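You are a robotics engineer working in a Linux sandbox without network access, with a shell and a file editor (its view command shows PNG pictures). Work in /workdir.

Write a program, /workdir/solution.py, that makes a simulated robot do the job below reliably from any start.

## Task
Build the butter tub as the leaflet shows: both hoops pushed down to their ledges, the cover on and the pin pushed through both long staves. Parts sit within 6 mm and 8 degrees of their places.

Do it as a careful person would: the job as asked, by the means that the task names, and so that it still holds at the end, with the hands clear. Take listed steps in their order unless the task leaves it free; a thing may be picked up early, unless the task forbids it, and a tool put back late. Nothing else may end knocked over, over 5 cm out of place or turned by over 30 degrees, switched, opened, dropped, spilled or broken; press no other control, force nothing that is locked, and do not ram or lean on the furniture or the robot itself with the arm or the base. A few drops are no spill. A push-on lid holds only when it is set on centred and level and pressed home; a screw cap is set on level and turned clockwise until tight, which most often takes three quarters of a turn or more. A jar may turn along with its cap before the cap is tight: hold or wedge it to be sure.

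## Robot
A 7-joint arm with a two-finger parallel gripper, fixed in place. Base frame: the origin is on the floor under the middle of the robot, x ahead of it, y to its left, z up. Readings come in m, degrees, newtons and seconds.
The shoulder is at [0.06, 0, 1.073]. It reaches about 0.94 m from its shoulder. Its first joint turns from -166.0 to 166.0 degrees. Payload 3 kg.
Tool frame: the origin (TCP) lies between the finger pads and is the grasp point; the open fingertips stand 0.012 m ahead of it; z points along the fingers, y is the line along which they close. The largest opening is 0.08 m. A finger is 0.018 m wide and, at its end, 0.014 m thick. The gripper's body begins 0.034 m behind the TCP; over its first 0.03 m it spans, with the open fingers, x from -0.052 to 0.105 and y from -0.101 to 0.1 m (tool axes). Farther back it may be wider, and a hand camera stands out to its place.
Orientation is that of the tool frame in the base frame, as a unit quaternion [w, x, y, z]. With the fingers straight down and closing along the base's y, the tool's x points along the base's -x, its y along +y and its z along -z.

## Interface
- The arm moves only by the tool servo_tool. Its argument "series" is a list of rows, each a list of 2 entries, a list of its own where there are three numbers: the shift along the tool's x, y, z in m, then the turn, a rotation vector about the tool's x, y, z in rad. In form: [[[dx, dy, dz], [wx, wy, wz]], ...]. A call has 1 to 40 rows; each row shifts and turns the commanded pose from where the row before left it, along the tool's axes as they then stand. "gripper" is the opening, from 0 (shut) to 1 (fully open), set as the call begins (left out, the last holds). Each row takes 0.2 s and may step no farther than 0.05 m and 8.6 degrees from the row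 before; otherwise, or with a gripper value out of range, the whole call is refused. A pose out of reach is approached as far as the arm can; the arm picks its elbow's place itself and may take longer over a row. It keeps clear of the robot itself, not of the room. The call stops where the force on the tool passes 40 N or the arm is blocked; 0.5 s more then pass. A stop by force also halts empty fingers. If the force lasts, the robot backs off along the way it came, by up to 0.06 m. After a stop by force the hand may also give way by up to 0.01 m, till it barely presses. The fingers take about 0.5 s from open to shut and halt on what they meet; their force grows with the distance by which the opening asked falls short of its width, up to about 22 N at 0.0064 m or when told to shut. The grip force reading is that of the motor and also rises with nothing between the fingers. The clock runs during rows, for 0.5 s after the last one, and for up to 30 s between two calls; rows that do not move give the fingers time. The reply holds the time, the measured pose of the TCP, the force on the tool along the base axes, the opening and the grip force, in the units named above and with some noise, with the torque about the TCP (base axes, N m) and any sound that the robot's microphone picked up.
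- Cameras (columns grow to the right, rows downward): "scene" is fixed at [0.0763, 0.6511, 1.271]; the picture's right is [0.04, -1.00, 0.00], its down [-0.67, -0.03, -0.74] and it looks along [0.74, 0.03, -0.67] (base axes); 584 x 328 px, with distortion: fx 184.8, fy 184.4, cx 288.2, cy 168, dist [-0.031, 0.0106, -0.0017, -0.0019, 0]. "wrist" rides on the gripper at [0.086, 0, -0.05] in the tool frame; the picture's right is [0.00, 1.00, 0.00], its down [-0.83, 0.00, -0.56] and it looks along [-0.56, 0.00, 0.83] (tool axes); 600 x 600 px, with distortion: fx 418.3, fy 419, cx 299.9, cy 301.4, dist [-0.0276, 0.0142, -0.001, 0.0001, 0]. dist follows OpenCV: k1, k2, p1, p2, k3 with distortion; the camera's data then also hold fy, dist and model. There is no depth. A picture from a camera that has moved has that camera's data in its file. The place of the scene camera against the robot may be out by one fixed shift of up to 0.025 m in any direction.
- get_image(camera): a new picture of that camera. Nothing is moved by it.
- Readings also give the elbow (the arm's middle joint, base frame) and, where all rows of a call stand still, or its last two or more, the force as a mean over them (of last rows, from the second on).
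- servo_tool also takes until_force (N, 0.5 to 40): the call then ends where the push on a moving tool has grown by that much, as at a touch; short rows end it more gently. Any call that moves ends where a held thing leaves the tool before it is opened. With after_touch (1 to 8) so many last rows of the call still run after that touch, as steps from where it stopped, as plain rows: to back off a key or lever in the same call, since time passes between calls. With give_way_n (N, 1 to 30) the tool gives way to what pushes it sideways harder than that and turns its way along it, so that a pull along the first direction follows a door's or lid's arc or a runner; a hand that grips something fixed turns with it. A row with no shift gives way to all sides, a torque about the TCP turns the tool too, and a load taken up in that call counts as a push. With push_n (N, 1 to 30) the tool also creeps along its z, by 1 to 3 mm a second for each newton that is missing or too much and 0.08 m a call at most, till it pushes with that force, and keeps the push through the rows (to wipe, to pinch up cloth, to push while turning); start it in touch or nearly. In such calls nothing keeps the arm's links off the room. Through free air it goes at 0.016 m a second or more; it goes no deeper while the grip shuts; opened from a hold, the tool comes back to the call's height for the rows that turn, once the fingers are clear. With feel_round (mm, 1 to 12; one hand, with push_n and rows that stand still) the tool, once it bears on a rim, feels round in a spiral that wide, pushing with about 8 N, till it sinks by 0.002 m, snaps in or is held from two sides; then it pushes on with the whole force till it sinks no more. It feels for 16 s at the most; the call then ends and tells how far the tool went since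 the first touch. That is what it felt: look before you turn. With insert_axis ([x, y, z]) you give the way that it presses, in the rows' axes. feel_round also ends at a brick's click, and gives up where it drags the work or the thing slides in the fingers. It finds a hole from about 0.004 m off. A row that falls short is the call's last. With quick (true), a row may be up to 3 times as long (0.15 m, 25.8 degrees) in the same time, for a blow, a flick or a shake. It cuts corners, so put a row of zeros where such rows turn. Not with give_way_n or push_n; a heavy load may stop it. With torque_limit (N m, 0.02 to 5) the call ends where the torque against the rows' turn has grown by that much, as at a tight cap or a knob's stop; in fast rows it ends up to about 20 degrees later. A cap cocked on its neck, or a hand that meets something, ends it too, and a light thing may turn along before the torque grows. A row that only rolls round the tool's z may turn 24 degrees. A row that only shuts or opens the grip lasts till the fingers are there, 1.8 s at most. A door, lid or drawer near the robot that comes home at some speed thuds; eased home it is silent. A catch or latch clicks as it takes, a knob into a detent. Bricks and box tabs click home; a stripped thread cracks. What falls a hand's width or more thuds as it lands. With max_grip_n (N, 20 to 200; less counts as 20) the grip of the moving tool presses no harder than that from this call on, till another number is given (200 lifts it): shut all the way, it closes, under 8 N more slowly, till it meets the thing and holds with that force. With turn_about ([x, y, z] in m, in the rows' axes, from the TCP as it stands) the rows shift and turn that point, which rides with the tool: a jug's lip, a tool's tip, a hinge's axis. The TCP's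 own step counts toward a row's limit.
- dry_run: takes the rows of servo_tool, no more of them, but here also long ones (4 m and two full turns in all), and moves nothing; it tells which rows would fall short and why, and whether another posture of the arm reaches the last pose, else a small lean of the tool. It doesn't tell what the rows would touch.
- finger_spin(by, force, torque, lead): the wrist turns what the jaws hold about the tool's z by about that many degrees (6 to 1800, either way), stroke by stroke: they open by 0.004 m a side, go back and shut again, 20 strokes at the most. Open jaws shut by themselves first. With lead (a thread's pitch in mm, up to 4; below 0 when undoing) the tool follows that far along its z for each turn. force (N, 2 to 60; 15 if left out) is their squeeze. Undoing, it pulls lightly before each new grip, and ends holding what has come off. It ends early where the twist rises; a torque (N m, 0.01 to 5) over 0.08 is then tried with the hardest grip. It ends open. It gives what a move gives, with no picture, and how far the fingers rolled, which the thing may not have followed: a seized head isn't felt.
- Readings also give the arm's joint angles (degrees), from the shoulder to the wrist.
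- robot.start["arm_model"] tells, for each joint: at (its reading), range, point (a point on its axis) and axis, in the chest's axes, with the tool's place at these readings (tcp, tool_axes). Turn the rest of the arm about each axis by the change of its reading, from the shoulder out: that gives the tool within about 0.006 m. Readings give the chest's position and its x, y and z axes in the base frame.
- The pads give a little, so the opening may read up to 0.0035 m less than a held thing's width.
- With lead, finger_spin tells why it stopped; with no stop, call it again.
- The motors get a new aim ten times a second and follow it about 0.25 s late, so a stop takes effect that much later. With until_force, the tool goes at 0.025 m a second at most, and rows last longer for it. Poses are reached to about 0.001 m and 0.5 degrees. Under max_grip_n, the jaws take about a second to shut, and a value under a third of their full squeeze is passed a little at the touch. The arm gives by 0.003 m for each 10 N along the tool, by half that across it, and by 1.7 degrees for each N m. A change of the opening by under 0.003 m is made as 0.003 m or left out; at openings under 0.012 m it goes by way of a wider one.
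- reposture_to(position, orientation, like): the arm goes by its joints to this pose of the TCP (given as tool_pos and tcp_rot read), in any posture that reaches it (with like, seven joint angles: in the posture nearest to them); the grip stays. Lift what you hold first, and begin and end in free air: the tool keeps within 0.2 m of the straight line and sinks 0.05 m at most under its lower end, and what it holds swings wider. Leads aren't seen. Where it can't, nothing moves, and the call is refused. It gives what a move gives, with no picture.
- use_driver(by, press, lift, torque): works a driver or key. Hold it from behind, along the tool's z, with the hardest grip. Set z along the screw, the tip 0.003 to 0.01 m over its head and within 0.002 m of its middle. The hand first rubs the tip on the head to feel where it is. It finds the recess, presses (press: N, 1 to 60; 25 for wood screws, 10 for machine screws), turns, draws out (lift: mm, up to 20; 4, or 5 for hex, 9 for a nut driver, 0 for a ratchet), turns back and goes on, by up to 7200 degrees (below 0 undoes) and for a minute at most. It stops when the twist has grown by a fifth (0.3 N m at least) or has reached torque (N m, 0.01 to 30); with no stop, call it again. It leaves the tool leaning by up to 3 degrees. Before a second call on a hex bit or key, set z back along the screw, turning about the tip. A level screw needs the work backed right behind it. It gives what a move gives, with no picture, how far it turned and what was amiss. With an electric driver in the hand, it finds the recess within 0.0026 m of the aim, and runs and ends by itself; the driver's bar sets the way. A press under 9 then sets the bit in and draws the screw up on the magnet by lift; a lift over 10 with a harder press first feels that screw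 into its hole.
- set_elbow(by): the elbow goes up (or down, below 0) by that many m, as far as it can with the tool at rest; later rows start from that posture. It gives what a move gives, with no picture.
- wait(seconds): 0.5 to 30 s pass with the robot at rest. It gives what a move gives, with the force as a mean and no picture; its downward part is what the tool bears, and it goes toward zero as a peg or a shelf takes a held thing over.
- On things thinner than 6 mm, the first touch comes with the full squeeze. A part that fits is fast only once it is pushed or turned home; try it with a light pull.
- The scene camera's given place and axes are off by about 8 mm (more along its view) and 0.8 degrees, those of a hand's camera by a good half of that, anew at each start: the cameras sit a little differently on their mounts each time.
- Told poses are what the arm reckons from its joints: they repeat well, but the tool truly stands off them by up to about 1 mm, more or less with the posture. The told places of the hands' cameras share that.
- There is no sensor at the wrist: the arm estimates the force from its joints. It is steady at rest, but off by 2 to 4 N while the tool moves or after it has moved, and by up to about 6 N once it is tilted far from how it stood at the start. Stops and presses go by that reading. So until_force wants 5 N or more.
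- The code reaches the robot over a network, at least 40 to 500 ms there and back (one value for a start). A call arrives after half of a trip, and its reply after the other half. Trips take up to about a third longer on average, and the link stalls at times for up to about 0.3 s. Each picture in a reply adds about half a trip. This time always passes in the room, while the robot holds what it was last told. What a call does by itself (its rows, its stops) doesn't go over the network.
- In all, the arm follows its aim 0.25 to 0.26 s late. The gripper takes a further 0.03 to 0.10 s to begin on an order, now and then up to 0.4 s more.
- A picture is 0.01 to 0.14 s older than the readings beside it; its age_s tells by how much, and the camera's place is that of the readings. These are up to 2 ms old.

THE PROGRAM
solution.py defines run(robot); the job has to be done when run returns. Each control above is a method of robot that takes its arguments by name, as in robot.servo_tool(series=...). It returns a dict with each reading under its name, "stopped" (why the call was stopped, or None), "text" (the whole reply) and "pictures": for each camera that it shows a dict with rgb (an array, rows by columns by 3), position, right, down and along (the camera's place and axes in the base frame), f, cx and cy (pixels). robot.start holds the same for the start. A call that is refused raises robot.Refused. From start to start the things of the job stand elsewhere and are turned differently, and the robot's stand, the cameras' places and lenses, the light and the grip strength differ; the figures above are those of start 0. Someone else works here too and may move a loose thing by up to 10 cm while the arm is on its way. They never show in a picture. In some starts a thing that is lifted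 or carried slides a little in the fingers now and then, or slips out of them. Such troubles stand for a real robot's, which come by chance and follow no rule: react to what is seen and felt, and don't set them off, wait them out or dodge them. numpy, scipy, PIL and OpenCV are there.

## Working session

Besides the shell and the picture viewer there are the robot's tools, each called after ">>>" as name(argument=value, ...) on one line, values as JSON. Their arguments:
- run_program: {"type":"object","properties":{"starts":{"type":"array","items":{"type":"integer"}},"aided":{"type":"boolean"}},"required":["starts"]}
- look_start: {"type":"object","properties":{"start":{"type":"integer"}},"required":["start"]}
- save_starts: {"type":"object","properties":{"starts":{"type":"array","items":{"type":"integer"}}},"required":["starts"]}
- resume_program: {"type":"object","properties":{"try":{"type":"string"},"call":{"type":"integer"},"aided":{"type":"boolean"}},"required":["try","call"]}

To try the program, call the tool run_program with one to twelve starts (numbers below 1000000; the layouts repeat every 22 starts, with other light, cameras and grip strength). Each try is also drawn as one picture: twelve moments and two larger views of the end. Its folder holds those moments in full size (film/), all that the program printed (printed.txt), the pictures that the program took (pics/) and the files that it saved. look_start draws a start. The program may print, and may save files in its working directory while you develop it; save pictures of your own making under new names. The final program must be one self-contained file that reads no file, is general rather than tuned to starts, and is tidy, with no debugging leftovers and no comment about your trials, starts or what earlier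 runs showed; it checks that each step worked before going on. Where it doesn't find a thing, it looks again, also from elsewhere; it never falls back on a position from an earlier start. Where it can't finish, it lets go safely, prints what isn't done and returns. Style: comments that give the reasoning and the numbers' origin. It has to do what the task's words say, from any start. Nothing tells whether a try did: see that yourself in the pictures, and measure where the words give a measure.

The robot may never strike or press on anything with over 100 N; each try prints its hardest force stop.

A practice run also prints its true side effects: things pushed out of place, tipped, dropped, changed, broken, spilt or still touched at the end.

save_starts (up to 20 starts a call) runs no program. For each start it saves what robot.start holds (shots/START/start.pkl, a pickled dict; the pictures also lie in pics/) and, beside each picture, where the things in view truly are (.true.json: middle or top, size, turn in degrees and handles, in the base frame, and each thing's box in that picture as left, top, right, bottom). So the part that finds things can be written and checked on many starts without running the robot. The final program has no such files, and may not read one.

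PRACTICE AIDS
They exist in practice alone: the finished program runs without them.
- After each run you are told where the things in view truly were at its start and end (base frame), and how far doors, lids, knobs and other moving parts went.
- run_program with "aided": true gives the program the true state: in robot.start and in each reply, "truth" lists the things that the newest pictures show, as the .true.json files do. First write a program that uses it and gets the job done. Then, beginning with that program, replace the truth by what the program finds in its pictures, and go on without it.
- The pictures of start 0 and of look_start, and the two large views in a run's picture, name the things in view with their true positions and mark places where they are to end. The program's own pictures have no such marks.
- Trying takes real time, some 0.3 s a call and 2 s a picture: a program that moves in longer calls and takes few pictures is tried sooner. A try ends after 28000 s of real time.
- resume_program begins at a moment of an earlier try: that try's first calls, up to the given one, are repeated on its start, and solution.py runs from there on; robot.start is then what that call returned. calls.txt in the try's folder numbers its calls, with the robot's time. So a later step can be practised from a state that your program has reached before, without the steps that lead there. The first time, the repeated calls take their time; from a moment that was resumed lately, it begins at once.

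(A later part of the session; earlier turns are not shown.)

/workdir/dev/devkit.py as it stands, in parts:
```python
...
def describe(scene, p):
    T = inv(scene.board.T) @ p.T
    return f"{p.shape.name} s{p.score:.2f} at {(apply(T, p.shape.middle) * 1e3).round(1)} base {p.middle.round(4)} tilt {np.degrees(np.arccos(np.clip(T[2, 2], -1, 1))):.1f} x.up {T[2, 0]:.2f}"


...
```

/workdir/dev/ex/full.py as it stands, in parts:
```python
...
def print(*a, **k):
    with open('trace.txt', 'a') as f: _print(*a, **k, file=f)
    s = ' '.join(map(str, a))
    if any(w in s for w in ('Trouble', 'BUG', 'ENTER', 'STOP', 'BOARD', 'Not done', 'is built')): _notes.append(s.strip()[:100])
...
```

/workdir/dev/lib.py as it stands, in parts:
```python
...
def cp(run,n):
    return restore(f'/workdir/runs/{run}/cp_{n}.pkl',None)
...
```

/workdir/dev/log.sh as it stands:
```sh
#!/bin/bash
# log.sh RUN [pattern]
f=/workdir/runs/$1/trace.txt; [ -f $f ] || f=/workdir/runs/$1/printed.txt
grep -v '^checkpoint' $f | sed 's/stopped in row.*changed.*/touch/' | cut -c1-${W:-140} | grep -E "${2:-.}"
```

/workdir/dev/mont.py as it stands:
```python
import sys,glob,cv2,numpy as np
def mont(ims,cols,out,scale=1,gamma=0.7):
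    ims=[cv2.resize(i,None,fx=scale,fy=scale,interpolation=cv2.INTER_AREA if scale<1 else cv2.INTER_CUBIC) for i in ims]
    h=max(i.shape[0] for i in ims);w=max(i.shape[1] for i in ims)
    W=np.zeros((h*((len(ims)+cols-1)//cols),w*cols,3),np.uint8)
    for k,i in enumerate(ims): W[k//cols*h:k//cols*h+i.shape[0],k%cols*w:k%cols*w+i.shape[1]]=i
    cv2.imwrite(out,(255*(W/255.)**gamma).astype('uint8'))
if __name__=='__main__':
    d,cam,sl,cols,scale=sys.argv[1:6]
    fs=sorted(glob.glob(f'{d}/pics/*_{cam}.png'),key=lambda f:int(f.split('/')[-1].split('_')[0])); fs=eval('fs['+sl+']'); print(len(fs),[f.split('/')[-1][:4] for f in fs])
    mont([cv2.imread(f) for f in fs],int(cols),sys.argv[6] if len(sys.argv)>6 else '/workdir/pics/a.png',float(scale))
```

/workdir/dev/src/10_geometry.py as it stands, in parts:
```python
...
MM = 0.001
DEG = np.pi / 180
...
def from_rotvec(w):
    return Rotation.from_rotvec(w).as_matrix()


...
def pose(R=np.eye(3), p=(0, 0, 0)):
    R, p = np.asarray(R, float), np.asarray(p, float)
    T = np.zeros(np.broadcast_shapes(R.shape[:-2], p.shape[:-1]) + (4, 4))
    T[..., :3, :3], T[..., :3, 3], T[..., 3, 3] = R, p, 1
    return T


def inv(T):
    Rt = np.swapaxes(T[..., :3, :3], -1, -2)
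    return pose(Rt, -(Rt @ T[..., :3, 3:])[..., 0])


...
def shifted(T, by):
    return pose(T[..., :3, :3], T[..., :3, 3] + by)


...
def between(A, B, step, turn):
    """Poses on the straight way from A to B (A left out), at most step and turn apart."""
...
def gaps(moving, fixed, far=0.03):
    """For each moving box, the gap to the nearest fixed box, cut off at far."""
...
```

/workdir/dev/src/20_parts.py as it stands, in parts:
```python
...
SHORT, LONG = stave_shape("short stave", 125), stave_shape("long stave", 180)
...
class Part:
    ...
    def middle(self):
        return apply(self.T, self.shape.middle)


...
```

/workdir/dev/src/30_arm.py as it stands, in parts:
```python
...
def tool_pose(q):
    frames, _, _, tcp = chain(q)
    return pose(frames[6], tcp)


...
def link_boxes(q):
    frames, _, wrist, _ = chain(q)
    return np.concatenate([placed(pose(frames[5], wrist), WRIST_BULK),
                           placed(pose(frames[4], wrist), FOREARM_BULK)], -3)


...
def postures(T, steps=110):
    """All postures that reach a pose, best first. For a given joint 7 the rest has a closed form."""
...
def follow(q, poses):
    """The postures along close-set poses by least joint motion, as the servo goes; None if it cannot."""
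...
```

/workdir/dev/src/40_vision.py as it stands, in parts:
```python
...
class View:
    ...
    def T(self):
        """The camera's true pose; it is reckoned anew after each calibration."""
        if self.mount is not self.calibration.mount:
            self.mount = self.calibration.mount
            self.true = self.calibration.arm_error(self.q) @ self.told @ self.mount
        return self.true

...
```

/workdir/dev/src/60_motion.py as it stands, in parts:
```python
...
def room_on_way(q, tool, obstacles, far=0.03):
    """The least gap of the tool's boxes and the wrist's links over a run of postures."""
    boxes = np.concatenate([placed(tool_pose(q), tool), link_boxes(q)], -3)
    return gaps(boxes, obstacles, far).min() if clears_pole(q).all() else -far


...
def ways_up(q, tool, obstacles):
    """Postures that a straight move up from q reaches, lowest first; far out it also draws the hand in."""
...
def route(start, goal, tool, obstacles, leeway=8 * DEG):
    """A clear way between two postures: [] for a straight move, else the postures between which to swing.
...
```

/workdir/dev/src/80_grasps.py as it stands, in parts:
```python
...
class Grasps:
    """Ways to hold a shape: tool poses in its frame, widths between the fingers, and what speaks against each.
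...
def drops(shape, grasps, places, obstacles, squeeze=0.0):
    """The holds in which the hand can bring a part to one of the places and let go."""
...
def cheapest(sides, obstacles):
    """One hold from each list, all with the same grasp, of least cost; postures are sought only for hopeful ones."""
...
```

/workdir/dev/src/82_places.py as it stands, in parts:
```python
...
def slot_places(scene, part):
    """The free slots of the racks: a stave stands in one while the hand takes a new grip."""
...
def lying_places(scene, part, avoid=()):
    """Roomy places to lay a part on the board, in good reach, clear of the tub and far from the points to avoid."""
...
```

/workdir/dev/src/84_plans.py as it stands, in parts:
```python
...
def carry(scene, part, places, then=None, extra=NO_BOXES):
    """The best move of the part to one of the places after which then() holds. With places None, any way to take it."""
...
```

```bash
cd /workdir/dev; cat src/10_geometry.py; cat devkit.py 2>/dev/null || ls . ex
```

```text
from contextlib import contextmanager
from dataclasses import dataclass
from functools import cached_property, lru_cache, partial
from itertools import product

import cv2
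import numpy as np
from scipy.spatial.transform import Rotation

# ------------------------------------------------------------------ geometry
# Lengths are in m and angles in rad unless a name says otherwise. A pose is a
# 4 x 4 matrix. A box is a 5 x 3 array: its three axes, its middle, its half sizes.

MM = 0.001
DEG = np.pi / 180
UP = np.array([0.0, 0.0, 1.0])
norm = np.linalg.norm


def unit(v):
    v = np.asarray(v, float)
    return v / (norm(v, axis=-1, keepdims=True) + 1e-12)


def dot(a, b):
    return np.einsum("...i,...i->...", a, b)


def rot(axis, angle):
    """Rotation matrices about x, y or z (axis 0, 1, 2)."""
    angle = np.asarray(angle, float)
    i, j = (axis + 1) % 3, (axis + 2) % 3
    R = np.zeros(angle.shape + (3, 3))
    R[..., axis, axis] = 1
    R[..., i, i] = R[..., j, j] = np.cos(angle)
    R[..., j, i] = np.sin(angle)
    R[..., i, j] = -R[..., j, i]
    return R


def from_rotvec(w):
    return Rotation.from_rotvec(w).as_matrix()


def to_rotvec(R):
    return Rotation.from_matrix(R).as_rotvec()


def axes(z, x):
    """The right-handed frame with this z, and its x as near to the given x as can be."""
    z = unit(z)
    y = unit(np.cross(z, x))
    return np.stack([np.cross(y, z), y, z + 0 * y], -1)


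def pose(R=np.eye(3), p=(0, 0, 0)):
    R, p = np.asarray(R, float), np.asarray(p, float)
    T = np.zeros(np.broadcast_shapes(R.shape[:-2], p.shape[:-1]) + (4, 4))
    T[..., :3, :3], T[..., :3, 3], T[..., 3, 3] = R, p, 1
    return T


def inv(T):
    Rt = np.swapaxes(T[..., :3, :3], -1, -2)
    return pose(Rt, -(Rt @ T[..., :3, 3:])[..., 0])


def apply(T, points):
    return np.asarray(points, float) @ np.swapaxes(T[..., :3, :3], -1, -2) + (
        T[:3, 3] if T.ndim == 2 else T[..., None, :3, 3])


def shifted(T, by):
    return pose(T[..., :3, :3], T[..., :3, 3] + by)


def heading(v):
    return np.arctan2(v[..., 1], v[..., 0])


def level_dir(angle):
    return rot(2, angle)[..., 0]


def angle_between(a, b):
    return np.arccos(np.clip(dot(unit(a), unit(b)), -1, 1))


def apart(A, B):
    """Distance and angle between two poses."""
    return norm(A[:3, 3] - B[:3, 3]), norm(to_rotvec(A[:3, :3].T @ B[:3, :3]))


def close_to(A, B, distance, angle):
    return bool(np.all(np.less(apart(A, B), (distance, angle))))


def between(A, B, step, turn):
    """Poses on the straight way from A to B (A left out), at most step and turn apart."""
    w = to_rotvec(A[:3, :3].T @ B[:3, :3])
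    way = B[:3, 3] - A[:3, 3]
    n = int(max(1, np.ceil(norm(way) / step), np.ceil(norm(w) / turn)))
    f = np.arange(1, n + 1)[:, None] / n
    return pose(A[:3, :3] @ from_rotvec(f * w), A[:3, 3] + f * way)


def box(x, y, z):
    """A box from its spans along x, y and z in mm."""
    lo, hi = np.sort(np.array([x, y, z], float).T, 0) * MM
    return np.vstack([np.eye(3), (lo + hi) / 2, (hi - lo) / 2])


def placed(T, boxes):
    """Boxes (n) carried by one pose or by many: the result is (..., n, 5, 3)."""
    out = boxes @ np.swapaxes(T[..., None, :3, :3], -1, -2)
    out[..., 3, :] += T[..., None, :3, 3]
    out[..., 4, :] = boxes[..., 4, :]
    return out


def grown(boxes, by):
    out = boxes.copy()
    out[..., 4, :] += by
    return out


SIGNS = np.array([[x, y, z] for x in (-1, 1) for y in (-1, 1) for z in (-1, 1)], float)
NO_BOXES = np.zeros((0, 5, 3))


def corners(boxes):
    return boxes[..., 3:4, :] + (SIGNS * boxes[..., 4:5, :]) @ boxes[..., :3, :]


def point_gaps(points, boxes):
    """Distance of each point (n) from each box (m), 0 inside: (n, m)."""
    local = points @ boxes[:, :3].reshape(-1, 3).T - dot(boxes[:, :3], boxes[:, 3:4]).ravel()
    out = np.maximum(np.abs(local) - boxes[:, 4].ravel(), 0).reshape(len(points), len(boxes), 3)
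    return np.sqrt(dot(out, out))


def pair_gaps(a, b):
    """Gap between boxes a[i] and b[i] by the 15 separating axes; below 0 where they overlap."""
    R = a[:, :3] @ np.swapaxes(b[:, :3], 1, 2)
    A = np.abs(R)
    t = dot(a[:, :3], (b[:, 3] - a[:, 3])[:, None])
    ha, hb = a[:, 4], b[:, 4]
    best = np.maximum((np.abs(t) - ha - dot(A, hb[:, None])).max(1),
                      (np.abs((t[:, None] @ R)[:, 0]) - hb - (ha[:, None] @ A)[:, 0]).max(1))
    i, j = [1, 2, 0], [2, 0, 1]
    reach = np.abs(t[:, j, None] * R[:, i] - t[:, i, None] * R[:, j])
    width = (ha[:, i, None] * A[:, j] + ha[:, j, None] * A[:, i]
             + hb[:, None, i] * A[:, :, j] + hb[:, None, j] * A[:, :, i])
    length = np.sqrt(np.maximum(1 - R * R, 0))
    crossed = np.where(length > 0.05, (reach - width) / np.maximum(length, 0.05), -np.inf)
    return np.maximum(best, crossed.max((1, 2)))


def gaps(moving, fixed, far=0.03):
    """For each moving box, the gap to the nearest fixed box, cut off at far."""
    flat = moving.reshape(-1, 5, 3)
    out = np.full(len(flat), float(far))
    for s in range(0, len(flat), 4000):
        a = flat[s:s + 4000]
        reach = norm(a[:, 4], axis=1) + far
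        lo, hi = (a[:, 3] - reach[:, None]).min(0), (a[:, 3] + reach[:, None]).max(0)
        span = (np.abs(fixed[:, :3]) * fixed[:, 4, :, None]).sum(1)
        b = fixed[((fixed[:, 3] + span > lo) & (fixed[:, 3] - span < hi)).all(1)]
        i, j = np.nonzero(point_gaps(a[:, 3], b) < reach[:, None])
        if len(i):
            np.minimum.at(out, s + i, pair_gaps(a[i], b[j]))
    return out.reshape(moving.shape[:-2])


def hidden(eye, points, boxes):
    """Which points have one of the boxes between them and the eye."""
    if not len(boxes) or not len(points):
        return np.zeros(len(points), bool)
    start = dot(boxes[:, :3], eye - boxes[:, 3:4])
    way = ((points - eye) @ boxes[:, :3].reshape(-1, 3).T).reshape(len(points), -1, 3)
    way = 1 / np.where(np.abs(way) < 1e-9, 1e-9, way)
    mid, half = -start * way, boxes[:, 4] * np.abs(way)
    enter, leave = (mid - half).max(2), (mid + half).min(2)
    return ((enter < leave) & (enter < 1) & (leave > 0)).any(1)


# ---- development only
import io, os, pickle, time, json
np.set_printoptions(precision=4, suppress=True, linewidth=170)
SH = {s.name: s for s in (SHORT, LONG, LIGHT_HOOP, DARK_HOOP, COVER, PIN, BOTTOM, BOARD)}


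Mount = Calibration


class Counted:
    def __init__(self, robot, n=0):
        self.r, self.n, self.start, self.Refused, self.last, self.truth = robot, n, robot.start, robot.Refused, robot.start, {}

    def __getattr__(self, name):
        f = getattr(self.r, name)

        def g(**kw):
            out = f(**kw)
            self.n += 1
            if name == 'get_image': open('q.txt', 'a').write(json.dumps([self.n, self.last['joint angles'], self.last['finger_gap']]) + '\n')
            if name == 'get_image' and out.get('truth'):
                self.truth[self.n] = out['truth']; open('truth.txt', 'a').write(json.dumps([self.n, out['truth']]) + '\n')
            self.last = out if 'clock' in out else self.last
            return out
        return g


class Saver(pickle.Pickler):
    def persistent_id(self, o):
        if isinstance(o, Shape) and o.name in SH: return ('shape', o.name)
        if isinstance(o, Counted): return ('robot', '')
        if isinstance(o, View): return ('view', '')
        if isinstance(o, type) and o.__name__ in globals() and globals()[o.__name__] is o and o.__module__ == Shape.__module__: return ('class', o.__name__)


def checkpoint(obj, robot, name=''):
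    with open(f'cp_{robot.n}.pkl', 'wb') as f:
        Saver(f, 2).dump(obj)
    print('checkpoint', robot.n, name, 't=%.0f' % robot.last['clock'], 'cpu=%.0f' % time.process_time())


def restore(path, robot):
    class Loader(pickle.Unpickler):
        def persistent_load(self, k):
            return {'shape': lambda: SH[k[1]], 'robot': lambda: robot, 'view': lambda: None, 'class': lambda: globals()[k[1]]}[k[0]]()
    job = Loader(open(path, 'rb')).load()
    for k, v in (('phantoms', []), ('rounds', 0), ('misses', [])): job.scene.__dict__.setdefault(k, v)
    for p in job.scene.parts():
        for k, v in (('doubts', 0), ('slides', [])): p.__dict__.setdefault(k, v)
    if 'mount' in job.arm.__dict__:
        job.arm.calibration = c = job.arm.__dict__.pop('mount'); c.mount, c.joints = c.offset, np.zeros(7); job.arm.error = np.eye(4)
    return job


def describe(scene, p):
    T = inv(scene.board.T) @ p.T
    return f"{p.shape.name} s{p.score:.2f} at {(apply(T, p.shape.middle) * 1e3).round(1)} base {p.middle.round(4)} tilt {np.degrees(np.arccos(np.clip(T[2, 2], -1, 1))):.1f} x.up {T[2, 0]:.2f}"


def err(arm, T):
    return f"err {((arm.T[:3, 3] - T[:3, 3]) * 1e3).round(2)} {(to_rotvec(arm.T[:3, :3] @ T[:3, :3].T) / DEG).round(2)} F {arm.force.round(1)} gap {arm.opening * 1e3:.1f} {arm.stopped}"


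def trace(robot):
    """Log the main steps without any debugging in the program proper."""
    def t(): return '[%d t%.0f c%.0f]' % (robot.n, robot.last['clock'], time.process_time())
    def loc(scene, T, shape):
        m = apply(inv(scene.board.T) @ T, shape.middle) * 1e3
        return '(%.0f,%.0f,%.0f)' % tuple(m)
    def dT(A, B):
        D = inv(A) @ B
        return f"{(D[:3, 3] * 1e3).round(1)} {(to_rotvec(D[:3, :3]) / DEG).round(1)}"
    def wrap(cls, name, before=None, after=None):
        f = getattr(cls, name)
        def g(self, *a, **k):
            ctx = before(self, *a, **k) if before else None
            out = f(self, *a, **k)
            if after: after(self, ctx, out, *a, **k)
            return out
        setattr(cls, name, g)
    def b_make(job, move, goals):
        pl = move.plan[1].place if move.plan else None
        print(t(), 'MOVE', move.part.shape.name, loc(job.scene, move.part.T, move.part.shape), 'up', move.part.T[2, :3].round(2), '->', 'slide' if pl is None else getattr(pl.name, 'name', pl.name), loc(job.scene, move.end, move.part.shape), 'c%.1f' % total_cost(move.plan))
    wrap(Job, 'make', b_make)
    wrap(Hand, 'take', lambda h, p, hold, v: print('  take w%.0f' % (hold.width * 1e3), 'at', (hold.grasp[:3, 3] * 1e3).round(0), 'way', hold.grasp[:3, 2].round(2), 'down %.2f' % (hold.T @ hold.grasp)[2, 2], 'shallow' * int(hold.shallow)))
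    wrap(Arm, 'feel', None, lambda a, c, out, *g, **k: (a.stopped or out > 1.5e-3) and print('   feel short %.1f F' % (out * 1e3), a.force.round(1), str(a.stopped)[:50]))
    wrap(Hand, 'glance', None, lambda h, c, out, p, v: print('   glance', (apply(out, p.middle) - p.middle).round(4) * 1e3))
    wrap(Hand, 'measure', lambda h: h.grip, lambda h, c, out: print('   ' + t(), 'in hand gap %.1f' % (h.arm.opening * 1e3), bool(out), dT(c, h.grip)))
    wrap(Scene, 'update', lambda s, p, *a: p.T, lambda s, c, out, p, v, *a: (not out or p not in s.built.values() or p.shape not in STAVES or np.any(np.greater(apart(c, p.T), (0.002, 0.025)))) and print('   update', p.shape.name, out, 's%.2f' % p.score, len(v), dT(c, p.T)))
    wrap(Scene, 'refit_tub', lambda s, *a: s.tub.T, lambda s, c, out, *a: print('   tub', out, 's%.2f' % s.tub.score, dT(c, s.tub.T)))
    wrap(Scene, 'refit_board', lambda s, *a: s.board.T, lambda s, c, out, *a: c is not s.board.T and print('   BOARD moved', dT(c, s.board.T)))
    wrap(Scene, 'recalibrate', None, lambda s, c, out, v: print('CAL', (s.arm.calibration.mount[:3, 3] * 1e3).round(1), (to_rotvec(s.arm.calibration.mount[:3, :3]) / DEG).round(2), (s.arm.calibration.joints / DEG).round(2), s.tub.T[:3, 3], 's%.2f %.2f' % (rate(s.tub, v).score, rate(s.board, v).score)))
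    wrap(Scene, 'search', None, lambda s, c, out, v: print(t(), 'SEARCH', len(v), 'missing', {k.name: s.missing(k) for k in KIT if s.missing(k)}, 'strays', len(s.strays), versus(s, len(v))))
    def versus(s, n):
        T = {(x['name'], tuple(np.round(x['centre'], 2))): x for k in sorted(robot.truth)[-n:] for x in robot.truth[k] if 'board' not in x['name'] and 'leaflet' not in x['name']}
        P = s.parts(s.board, s.leaflet)
        def same(x, p): return p.shape.name.split()[-1] in x['name'] and (p.shape not in STAVES + HOOPS or p.shape.name == x['name']) and norm(p.middle - x['centre']) < 0.006
        return 'UNSEEN %s' % [(x['name'], (apply(inv(s.board.T), x['centre']) * 1e3).round().tolist(), x['tilt']) for x in T.values() if not any(same(x, p) for p in P)] + ' UNTRUE %s' % [describe(s, p) for p in P if T and n > 12 and not any(same(x, p) for x in T.values())]
    def tops(s):
        return ' '.join('%d:%.2f(%.1f,%.1f)' % (k, p.score, *(apply(inv(groove_place(s, k).T) @ p.T, p.shape.height * UP)[:2] * 1e3)) for k, p in sorted((k, p) for k, p in s.built.items() if p.shape in STAVES))
    wrap(Scene, 'review_tub', None, lambda s, c, out, *a: print('  TUB doubt', out, tops(s)))
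    wrap(Hand, 'push_hoop', None, lambda h, c, out, shape, sides: print('  ' + t(), 'PUSH', shape.name, sides[0], None if out is None else round(out * 1e3, 1)))
    wrap(Hand, 'enter', None, lambda h, c, out, *a: out or print('  ' + t(), 'ENTER FAILED'))
    saved = [0]
    def save(j, c, out):
        if saved[0] != robot.n: checkpoint(j, robot)
        saved[0] = robot.n
    wrap(Job, 'recover', None, save)
    wrap(Hand, 'straighten', lambda h, p, pl: print('  STRAIGHTEN', pl.name, dT(pl.T, p.T)))
    wrap(Arm, 'call', None, lambda a, c, out, ctl, aim, **k: a.stopped and 'changed b' not in str(a.stopped) and print('  ' + t(), 'STOP', ctl, a.force.round(1), a.stopped))
    count = [0]
    @contextmanager
    def rep():
        try: yield
        except Trouble as e:
            print(t(), 'Trouble:', e); count[0] += 1
        except Exception:
            import traceback; print(t(), 'BUG', traceback.format_exc())
    globals()['reported'] = rep
    best = [99, 0]; left = Job.steps_left
    def steps_left(job):
        out = left(job); still = len(out) - len(job.scene.built)
        if still < best[0]: best[:] = still, count[0]
        if count[0] - best[1] > 6: print('GIVING UP (dev)'); return [(w, lambda: None) for w, _ in out]
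        return out
    Job.steps_left = steps_left
    g = globals(); hp = g['held_pose']
    def held(*a):
        out = hp(*a); print('   held s%.2f' % (out.score if out else 0), end=''); return out
    g['held_pose'] = held
```

```bash
cd /workdir/dev; W=190 ./log.sh 034_start0 | sed -n '/^\[538/,$p' | head -150
```

```text
[538 t904 c71] MOVE short stave (-113,-78,6) up [-0.99  0.07 -0.08] -> None (165,-150,6) c3.5
   update short stave True s0.65 2 [-0. -0.  0.] [0. 0. 0.]
  take w40 at [-5.  0. 64.] way [0.98 0.   0.21] down -0.99 shallow
   glance [-0.   0.1 -0.2]
   feel short 1.2 F [-1.6 -0.8  1.7] touch
   held s0.64   [550 t926 c72] in hand gap 38.8 True [-0.4  2.2 -0.6] [ 0.7  0.1 -1.9]
   held s0.66   [556 t938 c73] in hand gap 38.8 True [ 0.3 -1.4 -0.2] [-0.2 -0.3  0.3]
   feel short 4.7 F [-1.1 -1.   1.8] touch
[559 t947 c74] MOVE short stave (165,-149,7) up [-1.   -0.   -0.08] -> None (-375,-135,62) c2.4
   update short stave True s0.75 2 [ 0.7  1.5 -0.3] [ 0.2 -1.  -5.5]
  take w40 at [-1. -1. 67.] way [ 0.99  0.1  -0.  ] down -1.00 shallow
   glance [ 0.  -0.  -0.1]
   held s0.81   [577 t978 c74] in hand gap 38.8 True [-0.6 -1.8  0.9] [0.1 0.5 2.1]
[577 t978 c74] Trouble: held as it is, the short stave cannot be put there
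[577 t978 c74] Trouble: held as it is, the short stave cannot be put there
[577 t978 c75] Trouble: held as it is, the short stave cannot be put there
   feel short 1.9 F [-0.5 -0.6  1. ] None
   update light hoop True s0.65 5 [0.1 0.1 0.2] [ 0.2  0.2 -0. ]
   update dark hoop True s0.78 6 [ 0.2  0.2 -0.1] [ 0.1 -0.  -0. ]
   update short stave True s0.74 6 [-0.4 -1.6  0. ] [-1.5  0.8  0.7]
[605 t1030 c76] SEARCH 7 missing {} strays 0 UNSEEN [] UNTRUE []
   tub True s0.58 [-0.5 -0.2  0. ] [ 0.  -0.   0.1]
   tub True s0.59 [ 0.  0. -0.] [ 0. -0.  0.]
  TUB doubt [] 0:0.69(-0.4,0.0) 1:0.65(-1.1,-0.1) 2:0.77(-0.9,0.2) 3:0.62(-1.1,-0.6) 4:0.50(-1.3,-0.2) 5:0.79(-0.9,0.6) 6:0.63(-1.5,0.7) 9:0.64(-1.0,-1.4)
[614 t1043 c78] MOVE short stave (214,-152,7) up [-0.99 -0.09 -0.07] -> None (-375,-135,62) c2.8
   update short stave True s0.78 2 [-0.1 -0.2  0.4] [ 0.1  0.2 -0.1]
  take w40 at [-1. -1. 67.] way [ 1.    0.09 -0.  ] down -1.00 shallow
   glance [ 0.2  0.  -0.3]
   feel short 1.9 F [-0.2 -1.   1.9] touch
   held s0.88   [632 t1072 c78] in hand gap 38.8 True [-0.3 -0.7 -0.3] [-0.1 -0.1  2.5]
   held s0.86   [638 t1083 c79] in hand gap 38.8 True [0.1 0.2 0. ] [-0.1 -0.  -0.1]
   feel short 4.5 F [ 1.2 -2.1  1.7] touch
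[641 t1092 c79] MOVE short stave (-375,-135,63) up [ 0. -0.  1.] -> 7 (-21,-60,68) c0.5
   update short stave True s0.58 2 [ 0.9  0.7 -0.3] [ 0.3 -0.4 -0.3]
  take w8 at [  4.   0. 111.] way [ 0.  0. -1.] down -1.00 
   glance [-0.1  0.1 -0. ]
   held s0.69   [658 t1114 c79] in hand gap 7.6 True [-0.1  0.7 -0.7] [-0.5  0.  -0.7]
   held s0.72   [661 t1120 c79] in hand gap 7.6 True [-0.4 -0.4  0.4] [ 0.3 -0.1  0.1]
   tub True s0.48 [ 0.5  0.8 -0. ] [-0.  0. -0.]
   feel short 3.9 F [-0.1 -1.   1.3] touch
   tub True s0.44 [-0.1 -0.3 -0. ] [-0.   0.  -0.2]
   tub True s0.52 [-0. -0. -0.] [-0.  0.  0.]
  TUB doubt [6] 0:0.62(-0.3,0.1) 1:0.59(-1.0,-0.3) 2:0.62(-1.0,0.2) 3:0.66(-1.2,-0.0) 4:0.79(-1.2,0.5) 5:0.63(-0.9,0.6) 6:0.63(-1.5,0.7) 7:0.77(-1.4,0.1) 9:0.61(-1.0,-1.4)
   tub True s0.48 [-0.1 -0.   0. ] [-0.   0.   0.2]
   tub True s0.50 [-0. -0.  0.] [-0.  0. -0.]
  TUB doubt [] 0:0.52(-0.5,0.2) 1:0.52(-1.3,0.5) 2:0.53(-0.9,0.7) 3:0.53(-1.3,-0.1) 4:0.71(-1.2,0.0) 5:0.60(-1.1,0.6) 6:0.35(-1.1,0.3) 7:0.61(-1.5,0.3) 9:0.69(-1.1,-1.5)
   update light hoop True s0.66 4 [-0.  -0.   0.4] [-0.5 -0.2 -0. ]
   update short stave True s0.66 6 [ 0.1 -0.1 -0.2] [0.3 0.2 0. ]
   update pin True s0.53 5 [-0.   0.3 -2. ] [-0.1 -0.7 -2.2]
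[695 t1167 c82] MOVE short stave (6,-163,17) up [ 0.8 -0.6  0. ] -> None (-375,-135,62) c3.7
   update short stave True s0.62 2 [-0.4  0.3  0.2] [-0.   0.4  0. ]
[704 t1183 c83] Trouble: seen closely, the short stave cannot be taken as planned
[704 t1183 c84] MOVE short stave (6,-163,17) up [ 0.8  -0.6   0.01] -> slide (-3,-172,7) cinf
   update short stave True s0.62 2 [-0. -0.  0.] [-0. -0. -0.]
   glance [0.  0.1 0.2]
   feel short 13.9 F [-1.9 -1.1  1.1] touch
   update short stave True s0.65 2 [0.3 2.5 0.2] [-0.7  0.7 -4.2]
[720 t1209 c85] MOVE short stave (3,-162,16) up [ 0.84 -0.54  0.01] -> None (-375,-135,62) c3.4
   update short stave True s0.66 2 [-0. -0. -0.] [-0. -0.  0.]
  take w40 at [18. -2. 43.] way [-0.9   0.26 -0.34] down -0.90 shallow
   glance [ 0.  0. -0.]
   feel short 1.5 F [-1.  -0.6 -1. ] touch
   held s0.73   [734 t1232 c86] in hand gap 39.6 True [ 0.6  1.4 -0.7] [-0.1 -0.5 -1.4]
   held s0.71   [740 t1242 c86] in hand gap 39.6 True [ 0.4 -0.2  0.2] [ 0.1 -0.2  0. ]
   feel short 5.2 F [3.8 0.2 1.1] touch
   feel short 1.7 F [ 1.4 -1.7 -1.2] None
  [742 t1249 c86] ENTER FAILED
   BOARD moved [ 0.9 -4.2 -0. ] [0.  0.  0.5]
[768 t1284 c89] SEARCH 7 missing {} strays 0 UNSEEN [] UNTRUE []
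[768 t1284 c89] Trouble: the short stave slipped out of the fingers
[768 t1284 c90] MOVE short stave (-367,-149,65) up [ 0.17 -0.26  0.95] -> 8 (17,-61,68) c2.4
   update short stave True s0.56 2 [-0.1  0.3 -0.8] [ 0.1 -0.1 -0.3]
  take w11 at [ 6.  0. 96.] way [ 0.   -0.1  -0.99] down -0.92 
[775 t1297 c91] Trouble: no clear way for the arm
[775 t1297 c91] MOVE short stave (-367,-148,64) up [ 0.17 -0.25  0.95] -> 8 (17,-61,68) c2.3
   update short stave True s0.56 2 [-0. -0.  0.] [-0.  0.  0.]
  take w8 at [  4.   4. 117.] way [ 0.   -0.1  -0.99] down -0.92 
   glance [-0.1  0.2  0.3]
   held s0.61   [788 t1319 c93] in hand gap 7.4 True [-0.2 -0.5  0.3] [-0.2  0.   0. ]
[788 t1319 c93] Trouble: held as it is, the short stave cannot be put there
[788 t1319 c95] Trouble: held as it is, the short stave cannot be put there
[788 t1319 c95] Trouble: held as it is, the short stave cannot be put there
   feel short 124.8 F [-2.  -0.9  3.5] touch
[791 t1330 c95] Trouble: no clear way for the arm
GIVING UP (dev)
GIVING UP (dev)
GIVING UP (dev)
GIVING UP (dev)
GIVING UP (dev)
GIVING UP (dev)
GIVING UP (dev)
GIVING UP (dev)
GIVING UP (dev)
GIVING UP (dev)
GIVING UP (dev)
GIVING UP (dev)
GIVING UP (dev)
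GIVING UP (dev)
GIVING UP (dev)
GIVING UP (dev)
GIVING UP (dev)
GIVING UP (dev)
GIVING UP (dev)
GIVING UP (dev)
GIVING UP (dev)
GIVING UP (dev)
GIVING UP (dev)
Not done: the staves, putting the light hoop on, pushing the light hoop down, putting the dark hoop on, pushing the dark hoop down, putting the cover on, putting the pin on.
```

```bash
cd /workdir/dev; cat src/20_parts.py; cat ed.py; cat ex/res.py; cat build.py
```

```text
# ------------------------------------------------------------------ the kit
# Sizes in mm, measured by fitting these same outlines to close pictures of the parts.


def loft(rings, caps=True):
    """Edges (start, end and both face normals) of a solid stacked from counter-clockwise rings along z."""
    S = np.asarray(rings, float) * MM
    nxt = np.roll(S, -1, 1)
    side = unit(np.cross(unit(nxt[1:] - S[:-1]), unit(S[1:] - nxt[:-1])))
    cap = np.tile(UP, (1, S.shape[1], 1))
    faces = np.concatenate([-cap if caps else side[:1], side, cap])
    groups = ((S, S[:-1]), (nxt, S[1:]), (faces[:-1], side), (faces[1:], np.roll(side, 1, 1)))
    return np.stack([np.concatenate([g.reshape(-1, 3) for g in group]) for group in groups], 1)


def outline(ring, z, inward=False):
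    """The top edge of an upright wall; inward where the wall faces the ring's middle."""
    A = np.c_[ring, np.full(len(ring), z)] * MM
    B = np.roll(A, -1, 0)
    wall = np.cross(unit(B - A), UP)
    return np.stack([A, B, np.tile(UP, (len(A), 1)), -wall if inward else wall], 1)


def circle(radius, n=48, phase=0.0):
    return radius * level_dir(phase + np.arange(n) * 2 * np.pi / n)[:, :2]


def rectangle(x, y):
    return np.array([(x[0], y[0]), (x[1], y[0]), (x[1], y[1]), (x[0], y[1])], float)


def at_height(ring, z):
    return np.c_[ring, np.full(len(ring), z)]


def carried(T, edges):
    return np.concatenate([apply(T, edges[:, :2]), edges[:, 2:] @ T[:3, :3].T], 1)


def ring_boxes(inner, outer, z, n=20):
    half = (inner + outer) / 2 * np.tan(np.pi / n)
    return placed(pose(rot(2, np.arange(n) * 2 * np.pi / n)),
                  np.array([box((inner, outer), (-half, half), z)]))[:, 0]


def disc_boxes(apothem, z, n=10):
    """A regular polygon as the union of the strips between its opposite sides."""
    half = apothem * np.tan(np.pi / n)
    return placed(pose(rot(2, np.arange(n // 2) * 2 * np.pi / n)),
                  np.array([box((-apothem, apothem), (-half, half), z)]))[:, 0]


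class Shape:
    """A part's edges as sample points, the boxes round it, and boxes within it that hide its far edges."""

    def __init__(self, name, edges, boxes, core=NO_BOXES, step=0.006):
        self.name, self.boxes, self.core = name, np.array(boxes), np.array(core)
        self.edges = edges = np.concatenate(edges)
        length = norm(edges[:, 1] - edges[:, 0], axis=1)
        bend = angle_between(edges[:, 2], edges[:, 3])
        keep = (length > 1.5 * MM) & (bend > 2 * DEG)
        edges, length, bend = edges[keep], length[keep], bend[keep]
        count = np.maximum(1, np.round(length / step)).astype(int)
        e = np.repeat(np.arange(len(edges)), count)
        f = np.concatenate([(np.arange(c) + 0.5) / c for c in count])[:, None]
        self.points = edges[e, 0] + f * (edges[e, 1] - edges[e, 0])
        self.along = unit(edges[e, 1] - edges[e, 0])
        self.normals = edges[e, 2:]
        self.length = (length / count)[e]
        # The facets of a round surface show only where they form its outline.
        self.crease = bend[e] > 32 * DEG
        tips = corners(self.boxes).reshape(-1, 3)
        self.middle = (tips.min(0) + tips.max(0)) / 2
        self.size = norm(tips - self.middle, axis=1).max()


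def stave_shape(name, height):
    """Origin: foot of the flat inner face. x points out of the tub and z up the stave."""
    def section(z, thick, cut=0.0, inner=0.0):
        # The sides are bevelled by 18 degrees (ten staves); the outer face is an arc.
        corner = thick - 3.1 * (56 + thick) / 70
        half = [17.5 + 0.325 * x - cut for x in (inner, corner)]
        arc = [(thick - (thick - corner) * s * s, half[1] * s, z) for s in np.linspace(-1, 1, 5)]
        return [(inner, half[0], z), (inner, -half[0], z)] + arc

    edges = [loft([section(0, 12.7, 2.7, 2.3), section(5.5, 14), section(52, 14), section(55, 11),
                   section(95, 11), section(98, 8), *[section(125, 8)] * (height > 125),
                   section(height - 5, 8), section(height, 6)])]
    if name == "long stave":
        for x, sign in ((0, -1), (8, 1)):
            rim = outline(circle(HOLE_RADIUS / MM, 12), 0, inward=True)
            edges.append(carried(pose(axes((sign, 0, 0), UP), (x * MM, 0, HOLE_HEIGHT)), rim))
    steps = ((14, 21, (0, 55)), (11, 20, (55, 98)), (8, 19.2, (98, height)))
    shape = Shape(name, edges, [box((0, t), (-w, w), z) for t, w, z in steps],
                  [box((0.4, t - 3.2), (-17.3, 17.3), (max(z[0] - 3, 5), z[1] - 3)) for t, _, z in steps])
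    shape.height = height * MM
    # For rough searches: some points on the sharp edges, and the straight edges that a line
    # in space may be, each with the number of turns to try about it.
    lengthwise = np.flatnonzero(shape.crease & (np.abs(shape.along[:, 2]) > 0.95))
    crosswise = np.flatnonzero(shape.crease & (np.abs(shape.along[:, 1]) > 0.9)
                               & (np.abs(np.abs(shape.points[:, 1]) - 0.011) < 0.006))
    crosswise = crosswise[np.abs(shape.points[crosswise, 2] - shape.middle[2]) > 0.058]
    shape.sparse = np.r_[lengthwise[::3], crosswise]
    y = shape.points[shape.sparse, 1]
    side = np.arange(len(y)) < len(lengthwise[::3])
    shape.regions = np.float32([side & (y > 0), side & (y < 0), ~side]).T
    runs = [((0, 17.5, 3), (0, 17.5, height)), ((10.9, 21, 5), (10.9, 21, 52)), ((8, 20.1, 55), (8, 20.1, 95)),
            ((11.5, 21.2, 5), (7.5, 20, 95)), ((11.5, 21.2, 5), (4, 19, height)), ((5.2, 19.2, 98), (5.2, 19.2, height))]
    shape.anchors = [(*(np.array(run) * (MM, side * MM, MM)), 48) for run in runs for side in (-1, 1)]
    shape.anchors += [(*(np.array([(x, -18, z), (x, 18, z)]) * MM), 120)
                      for x, z in ((2, 0), (11, 3), (11, 53), (8, 96), (2, height))]
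    return shape


@lru_cache(maxsize=None)
def crown_shape(stave, free_sides):
    """Joints hardly show, so a stave in the tub is known by its top and by its free sides (1 toward y, -1 away)."""
    y, z = stave.edges[:, :2, 1], stave.edges[:, :2, 2]
    at_side = np.abs(y).min(1) > 0.017
    shows = np.where(at_side, np.isin(np.sign(y[:, 0]), free_sides) & (z.min(1) > 0.05) | (z.max(1) > 0.13), z.min(1) > 0.119)
    return Shape(stave.name, [stave.edges[shows]], stave.boxes, stave.core, step=0.005)


def hoop_shape(name, inner):
    """Origin: middle of the lower rim. The wall is 4.5 mm thick and 17 mm high."""
    outer = inner + 4.5
    rims = np.concatenate([outline(circle(outer), 17), outline(circle(inner), 17, inward=True)])
    lower = carried(pose(rot(0, np.pi), (0, 0, 17 * MM)), rims)
    shape = Shape(name, [rims, lower], ring_boxes(inner, outer, (0, 17)),
                  ring_boxes(inner + 1, outer - 1.5, (1, 16)), step=0.009)
    shape.radius = (inner + outer) / 2 * MM
    return shape


def cover_shape():
    """Origin: middle of the plug's underside. x runs along the handle, from flat to flat."""
    first = np.arccos(53.5 / 63)
    angles = np.linspace(first, np.pi - first, 11)
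    rim = 63 * level_dir(np.r_[angles, angles + np.pi])[:, :2]
    handle = rectangle((-39.9, 39.9), (-7.9, 7.9))
    edges = [loft([at_height(rim, 8.4), at_height(rim, 17)]),
             loft([at_height(handle, 17), at_height(handle, 31.6)], caps=False)]
    grip = box((-40, 40), (-8, 8), (17, 32))
    boxes = [grip, box((-53.5, 53.5), (-40, 40), (0, 17)), box((-42, 42), (-54, 54), (0, 17)),
             box((-25, 25), (-62, 62), (8, 17))]
    core = [grown(grip, -MM), box((-52, 52), (-33, 33), (9, 16.5)), box((-33, 33), (-52, 52), (9, 16.5))]
    return Shape("cover", edges, boxes, core, step=0.008)


def pin_shape():
    """Origin: the tip. z runs to the head."""
    profile = ((3, 0), (5, 5), (5, 145), (9.9, 145.01), (9.9, 171.5))
    return Shape("pin", [loft([at_height(circle(r, 20), z) for r, z in profile])],
                 [box((-5, 5), (-5, 5), (0, 145)), box((-9.5, 9.5), (-9.5, 9.5), (145, 171.5))],
                 [box((-3.3, 3.3), (-3.3, 3.3), (1, 146)), box((-6.8, 6.8), (-6.8, 6.8), (145.5, 171))])


def bottom_shape(rim):
    """Origin: middle of the underside. x points at one of the ten flats of the floor."""
    floor = circle(53.1 / np.cos(np.pi / 10), 10, np.pi / 10)
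    edges = [outline(floor, 26), outline(circle(74.5), 28), outline(circle(71.05), 28, inward=True)]
    return Shape("tub bottom", edges if rim else edges[:1],
                 np.concatenate([ring_boxes(71, 74.5, (0, 28)), disc_boxes(54.5, (0, 26))]),
                 np.concatenate([ring_boxes(71.3, 73.3, (0, 27)), disc_boxes(52.3, (0, 25))]), step=0.008)


def board_shape(rim):
    """Origin: on the board's face where the tub belongs. The two racks lie toward -x."""
    edges = [outline(rectangle((-430, 430), (-215, 115)), -1.8)] * rim      # below its eased corner
    boxes = [box((-430, 430), (-215, 115), (-12, 0))]
    for y in RACK_ROWS:
        edges.append(outline(rectangle((-400, -130), (y - 31, y + 31)), RACK_HEIGHT))
        boxes.append(box((-400, -130), (y - 31, y + 31), (0, RACK_HEIGHT)))
        edges += [outline(rectangle((x - 8, x + 8), (y - 23.5, y + 23.5)), RACK_HEIGHT, inward=True)
                  for x in RACK_SLOTS]
    rests = [box((x - 5, x + 5), (-175, -145), (0, 17.5)) for x in (-50, 30)]       # for the pin
    # Between its slots a rack is solid.
    ends = np.r_[-400, np.add.outer(RACK_SLOTS, (-8, 8)).ravel(), -130].reshape(-1, 2)
    core = [box(x, (y - 31, y + 31), (0, RACK_HEIGHT)) for x in ends for y in RACK_ROWS]
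    core += [box((-400, -130), (y + s * 23.5, y + s * 31), (0, RACK_HEIGHT)) for s in (-1, 1) for y in RACK_ROWS]
    # The rests are solid up to their notches.
    core += [box((x - 5, x + 5), (-174, -146), (0, 12)) for x in (-50, 30)]
    return Shape("board", edges, boxes + rests, grown(np.array(boxes[:1] + core), -MM), step=0.012)


RACK_ROWS, RACK_SLOTS, RACK_HEIGHT = (5, -135), (-375, -320, -265, -210, -155), 21.5
BOARD_THICKNESS = 0.010
HOLE_HEIGHT, HOLE_RADIUS = 0.158, 0.0062
SHORT, LONG = stave_shape("short stave", 125), stave_shape("long stave", 180)
LIGHT_HOOP, DARK_HOOP = hoop_shape("light hoop", 66.6), hoop_shape("dark hoop", 63.6)
BOTTOM, FLOOR = bottom_shape(rim=True), bottom_shape(rim=False)
BOARD, RACKS = board_shape(rim=True), board_shape(rim=False)
COVER, PIN = cover_shape(), pin_shape()


class Part:
    """A shape and the pose at which it was last seen."""

    def __init__(self, shape, T, score=0.0):
        self.shape, self.T, self.score = shape, T, score
        self.gain = self.lead = self.shown = 0.0
        self.failed = []        # grasps that did not hold, as tool poses in the part's frame
        self.slides = []        # the poses to which it was to be slid since it was last carried
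        self.shoves = 0         # how often it was moved only to make room
        self.doubts = 0         # how many close looks running did not bear it out

    @property
    def boxes(self):
        return placed(self.T, self.shape.boxes)

    @property
    def middle(self):
        return apply(self.T, self.shape.middle)


def boxes_of(parts):
    return np.concatenate([NO_BOXES] + [part.boxes for part in parts])


def edit(path, *pairs):
    s=open('/workdir/dev/'+path).read()
    for old,new in pairs:
        if isinstance(old,tuple):
            i=s.index(old[0]); j=s.index(old[1],i) if old[1] else len(s); s=s[:i]+new+s[j:]
        else:
            assert old in s,(path,old); s=s.replace(old,new)
    open('/workdir/dev/'+path,'w').write(s)
def run(robot):
    robot = Counted(robot, CALL); trace(robot)
    job = restore('/workdir/runs/RUN/cp_CALL.pkl', robot); scene = job.scene
    scene.views = []; job.arm.aim = np.eye(4); job.arm.note(robot.start)
    n = [0]; rec = Job.recover
    def limited(j):
        n[0] += 1; rec(j)
        if n[0] > int(os.environ.get('STEPS', 9)): raise KeyboardInterrupt
    Job.recover = limited
    try: job.build()
    except KeyboardInterrupt: pass
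    job.hand.withdraw()
    print([w for w, _ in job.steps_left()])
    print([(x['name'], x['centre'], x['tilt']) for x in robot.last.get('truth', []) if 'stave' not in x['name']])
import glob,sys
src=''.join(open(f).read().rstrip()+'\n\n\n' for f in sorted(glob.glob('/workdir/dev/src/*.py')))
if len(sys.argv)>1:
    ex=open(sys.argv[1]).read()
    if len(sys.argv)>2: ex=ex.replace('RUN',sys.argv[2]).replace('CALL',sys.argv[3])
    src+=open('/workdir/dev/devkit.py').read()+'\n\n'+ex
compile(src,'solution','exec')
open('/workdir/solution.py','w').write(src.rstrip()+'\n')
```

```bash
cd /workdir/dev; cat > t4.py <<'EOF'
from lib import *
run='034_start0'
Q={c:(np.array(q)*DEG,g) for c,q,g in map(json.loads,open(f'/workdir/runs/{run}/q.txt'))}
job=cp(run,559); sc=job.scene; cal=job.arm.calibration; arm=job.arm; hand=job.hand
st=[p for p in sc.loose if p.shape is SHORT and p.middle[0]>0.5 and p.T[2,0]<-0.9]
print([describe(sc,p) for p in st]); st=st[0]
st.T=st.T@pose(from_rotvec(np.array([0.2,-1,-5.5])*DEG),np.array([0.7,1.5,-0.3])*MM)
mv=carry(sc,st,slot_places(sc,st)); h=mv.plan[0]
print(h.grasp, h.cost, mv.plan[1].cost, mv.plan[1].q_laden/DEG, mv.plan[1].place.T[:3,3])
arm.q,arm.opening=Q[577]; arm.T=arm.aim=tool_pose(arm.q)
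print(arm.q/DEG, h.q_laden/DEG)
hand.part=st; hand.width=h.width; hand.grip=inv(h.grasp)@pose(from_rotvec(np.array([0.1,.5,2.1])*DEG),np.array([-.6,-1.8,.9])*MM)
st.T=arm.T@hand.grip
obstacles=sc.obstacles(st)
grasp = Grasps(inv(hand.grip)[None], np.array([hand.width]), np.zeros(1), np.zeros(1), np.zeros(1, bool))
for places in ([mv.plan[1].place],slot_places(sc,st),lying_places(sc,st)):
  for sq in (0,.003):
    ends=drops(SHORT,grasp,places,obstacles,sq); plan=cheapest([ends],obstacles)
    print(len(places),len(ends),plan and plan[0].cost, plan and route(arm.q,plan[0].q_laden,hand.boxes,obstacles) is not None)
print(room_on_way(arm.q,hand.boxes,obstacles,0.05), len(ways_up(arm.q,hand.boxes,obstacles)))
EOF
python t4.py; W=190 ./log.sh 034_start5 | grep -B12 -A6 'held as it is'
```

```text
['short stave s0.65 at [ 165.3 -149.4    6.7] base [0.6053 0.0316 0.7364] tilt 94.8 x.up -1.00']
[[ 0.      0.1045  0.9945 -0.0009]
 [ 0.     -0.9945  0.1045 -0.0009]
 [ 1.     -0.     -0.      0.067 ]
 [ 0.      0.      0.      1.    ]] 1.5341002555761016 1.1188264447569218 [100.4129  47.3189  -9.7772 106.855  -48.2107 102.5949 -24.2362] [0.2289 0.4292 0.7298]
[  8.7  26.6  -4.3 127.9  -4.1  25.   84. ] [  7.0394  26.1984  -2.7973 127.9168  -5.8635  25.6791  85.2561]
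1 1 None None
1 1 None None
20 2 None None
20 2 None None
48 0 None None
48 24 2.580007256190533 True
0.0415116552058021 6
   glance [-0.1 -0.1  0.1]
   held s0.72   [608 t913 c76] in hand gap 40.6 True [ 0.1 -1.   1. ] [-0.7 -0.  -0.2]
  [609 t915 c76] STOP servo_tool [ 0.5  0.4 -0.5] stopped in row 3: the held thing left the tool; the commanded pose is now the measured one
   update short stave True s0.77 4 [-0.  0. -0.] [ 0.1 -0.1  0.2]
[638 t948 c78] SEARCH 7 missing {} strays 1 UNSEEN [('locking pin', [-14.0, -160.0, 18.0], 0)] UNTRUE []
[638 t948 c78] Trouble: the short stave slipped out of the fingers
[638 t948 c80] MOVE short stave (-324,105,6) up [-0.99  0.07 -0.11] -> None (115,-125,6) c4.5
   update short stave True s0.91 2 [-0.3 -0.  -0.2] [ 0.1  0.1 -0.1]
  take w42 at [-2.  0. 37.] way [0.98 0.   0.21] down -0.99 shallow
   glance [-0.1  0.   0.1]
   feel short 1.0 F [-0.4 -0.1  0.7] touch
   held s0.65   [655 t975 c81] in hand gap 40.6 True [ 0.2 -1.5  0.5] [-0.4 -0.3 -2.4]
[655 t975 c81] Trouble: held as it is, the short stave cannot be put there
[655 t975 c81] Trouble: held as it is, the short stave cannot be put there
   held s0.69   [659 t982 c81] in hand gap 40.6 True [-0.1  1.2  0.6] [0.1 0.1 0. ]
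   feel short 4.0 F [-0.9 -0.1  1.5] touch
   tub True s0.63 [-0.1 -0.  -0. ] [-0.  -0.   0.2]
   tub True s0.67 [ 0. -0. -0.] [-0. -0. -0.]
  TUB doubt [] 0:0.72(-0.8,-0.6) 1:0.75(-1.3,0.5) 2:0.82(-0.8,-0.1) 3:0.58(-0.8,-1.1) 4:0.48(-1.3,-0.2) 5:0.81(-0.6,-1.0) 6:0.75(-1.3,0.2)
[671 t1001 c83] MOVE short stave (140,-125,6) up [-1.   -0.   -0.09] -> None (-320,-135,63) c2.6
--
   feel short 8.7 F [ 0.7 -1.1  2.7] touch
   feel short 2.7 F [-2.1  2.8  9.5] None
   update short stave True s0.72 2 [-0.2  0.6  1.6] [ 0.4 -0.6 -4.4]
[796 t1201 c95] MOVE short stave (-120,-100,21) up [0.75 0.65 0.08] -> None (-265,-135,63) c3.5
   update short stave True s0.77 2 [ 2.7 -0.7 -0.6] [ 3.5 -3.1 -4.7]
[803 t1211 c95] Trouble: seen closely, the short stave cannot be taken as planned
[803 t1211 c96] MOVE short stave (-33,-119,7) up [-0.99 -0.08 -0.08] -> None (-265,-135,63) c3.4
   update short stave True s0.72 2 [-0.  0.  0.] [ 0.  0. -0.]
  take w38 at [ -7.  -1. 112.] way [ 0.94  0.07 -0.34] down -0.91 shallow
   glance [-0.1 -0.1  0.2]
   held s0.88   [816 t1229 c97] in hand gap 36.8 True [-0.2  0.2 -0.6] [ 0.3 -0.3 -0.6]
   held s0.76   [822 t1238 c97] in hand gap 35.7 True [2.4 1.1 0.4] [-0.1  0.3 -9.3]
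[822 t1238 c97] Trouble: held as it is, the short stave cannot be put there
  [824 t1243 c97] STOP reposture_to [1.  1.3 1. ] the held thing left the tool; the commanded pose is now the measured one
   update short stave True s0.76 6 [ 0.1 -0.2 -0.1] [-0.2  0.1 -0.1]
[852 t1274 c99] SEARCH 7 missing {} strays 1 UNSEEN [] UNTRUE []
[852 t1274 c99] Trouble: the short stave slipped out of the fingers
   tub True s0.68 [-0.  0. -0.] [-0.   0.  -0.1]
   tub True s0.68 [ 0.  0. -0.] [-0. -0. -0.]
```

```bash
cd /workdir/dev; cat >> t4.py <<'EOF'
ends=drops(SHORT,grasp,slot_places(sc,st),obstacles,.003)
for e in ends+[mv.plan[1]]:
    tool=e.T@e.grasp; P=postures(tool); print('tool',tool[:3,3],tool[:3,2],tool[:3,0],len(P))
    for q in P[::7][:6]:
        ways=[]
        for offsets in ([e.way], e.laden):
            stops = [tool] + [shifted(tool, offset) for offset in offsets]
            ways.append(follow(q, np.concatenate([between(a, b, 0.025, 1) for a, b in zip(stops, stops[1:])])))
        print((q/DEG).round(),[w is not None for w in ways], gaps(link_boxes(np.concatenate([[q]]+[w for w in ways if w is not None])),obstacles).min(0))
EOF
python t4.py | tail -30
```

```text
['short stave s0.65 at [ 165.3 -149.4    6.7] base [0.6053 0.0316 0.7364] tilt 94.8 x.up -1.00']
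[[ 0.      0.1045  0.9945 -0.0009]
 [ 0.     -0.9945  0.1045 -0.0009]
 [ 1.     -0.     -0.      0.067 ]
 [ 0.      0.      0.      1.    ]] 1.5341002555761016 1.1188264447569218 [100.4129  47.3189  -9.7772 106.855  -48.2107 102.5949 -24.2362] [0.2289 0.4292 0.7298]
[  8.7  26.6  -4.3 127.9  -4.1  25.   84. ] [  7.0394  26.1984  -2.7973 127.9168  -5.8635  25.6791  85.2561]
1 1 None None
1 1 None None
20 2 None None
20 2 None None
48 0 None None
48 24 2.580007256190533 True
0.0415116552058021 6
tool [0.3282 0.5294 0.7959] [ 0.7528 -0.6581  0.0083] [-0.0046  0.0074  1.    ] 13
[ 91.  70. -11.  72. -54. 106. -37.] [True, True] [0.0032 0.001 ]
[115.  83. -48.  75. -21.  91. -53.] [True, True] [ 0.002  -0.0169]
tool [0.2291 0.4305 0.7959] [ 0.7528 -0.6581  0.0083] [-0.0046  0.0074  1.    ] 11
[ 98.  55.  -8. 100. -47. 103. -22.] [True, True] [0.0099 0.03  ]
[121.  62. -33. 103. -30.  92. -34.] [True, False] [0.0045 0.0189]
tool [0.2277 0.4292 0.7968] [ 0.7765 -0.6301 -0.0002] [ 0.0002 -0.0001  1.    ] 10
[100.  54.  -9. 103. -47. 101. -22.] [True, True] [0.0136 0.03  ]
[ 64.  60.  31. 100. -69. 124. -10.] [True, True] [0.022 0.03 ]
```

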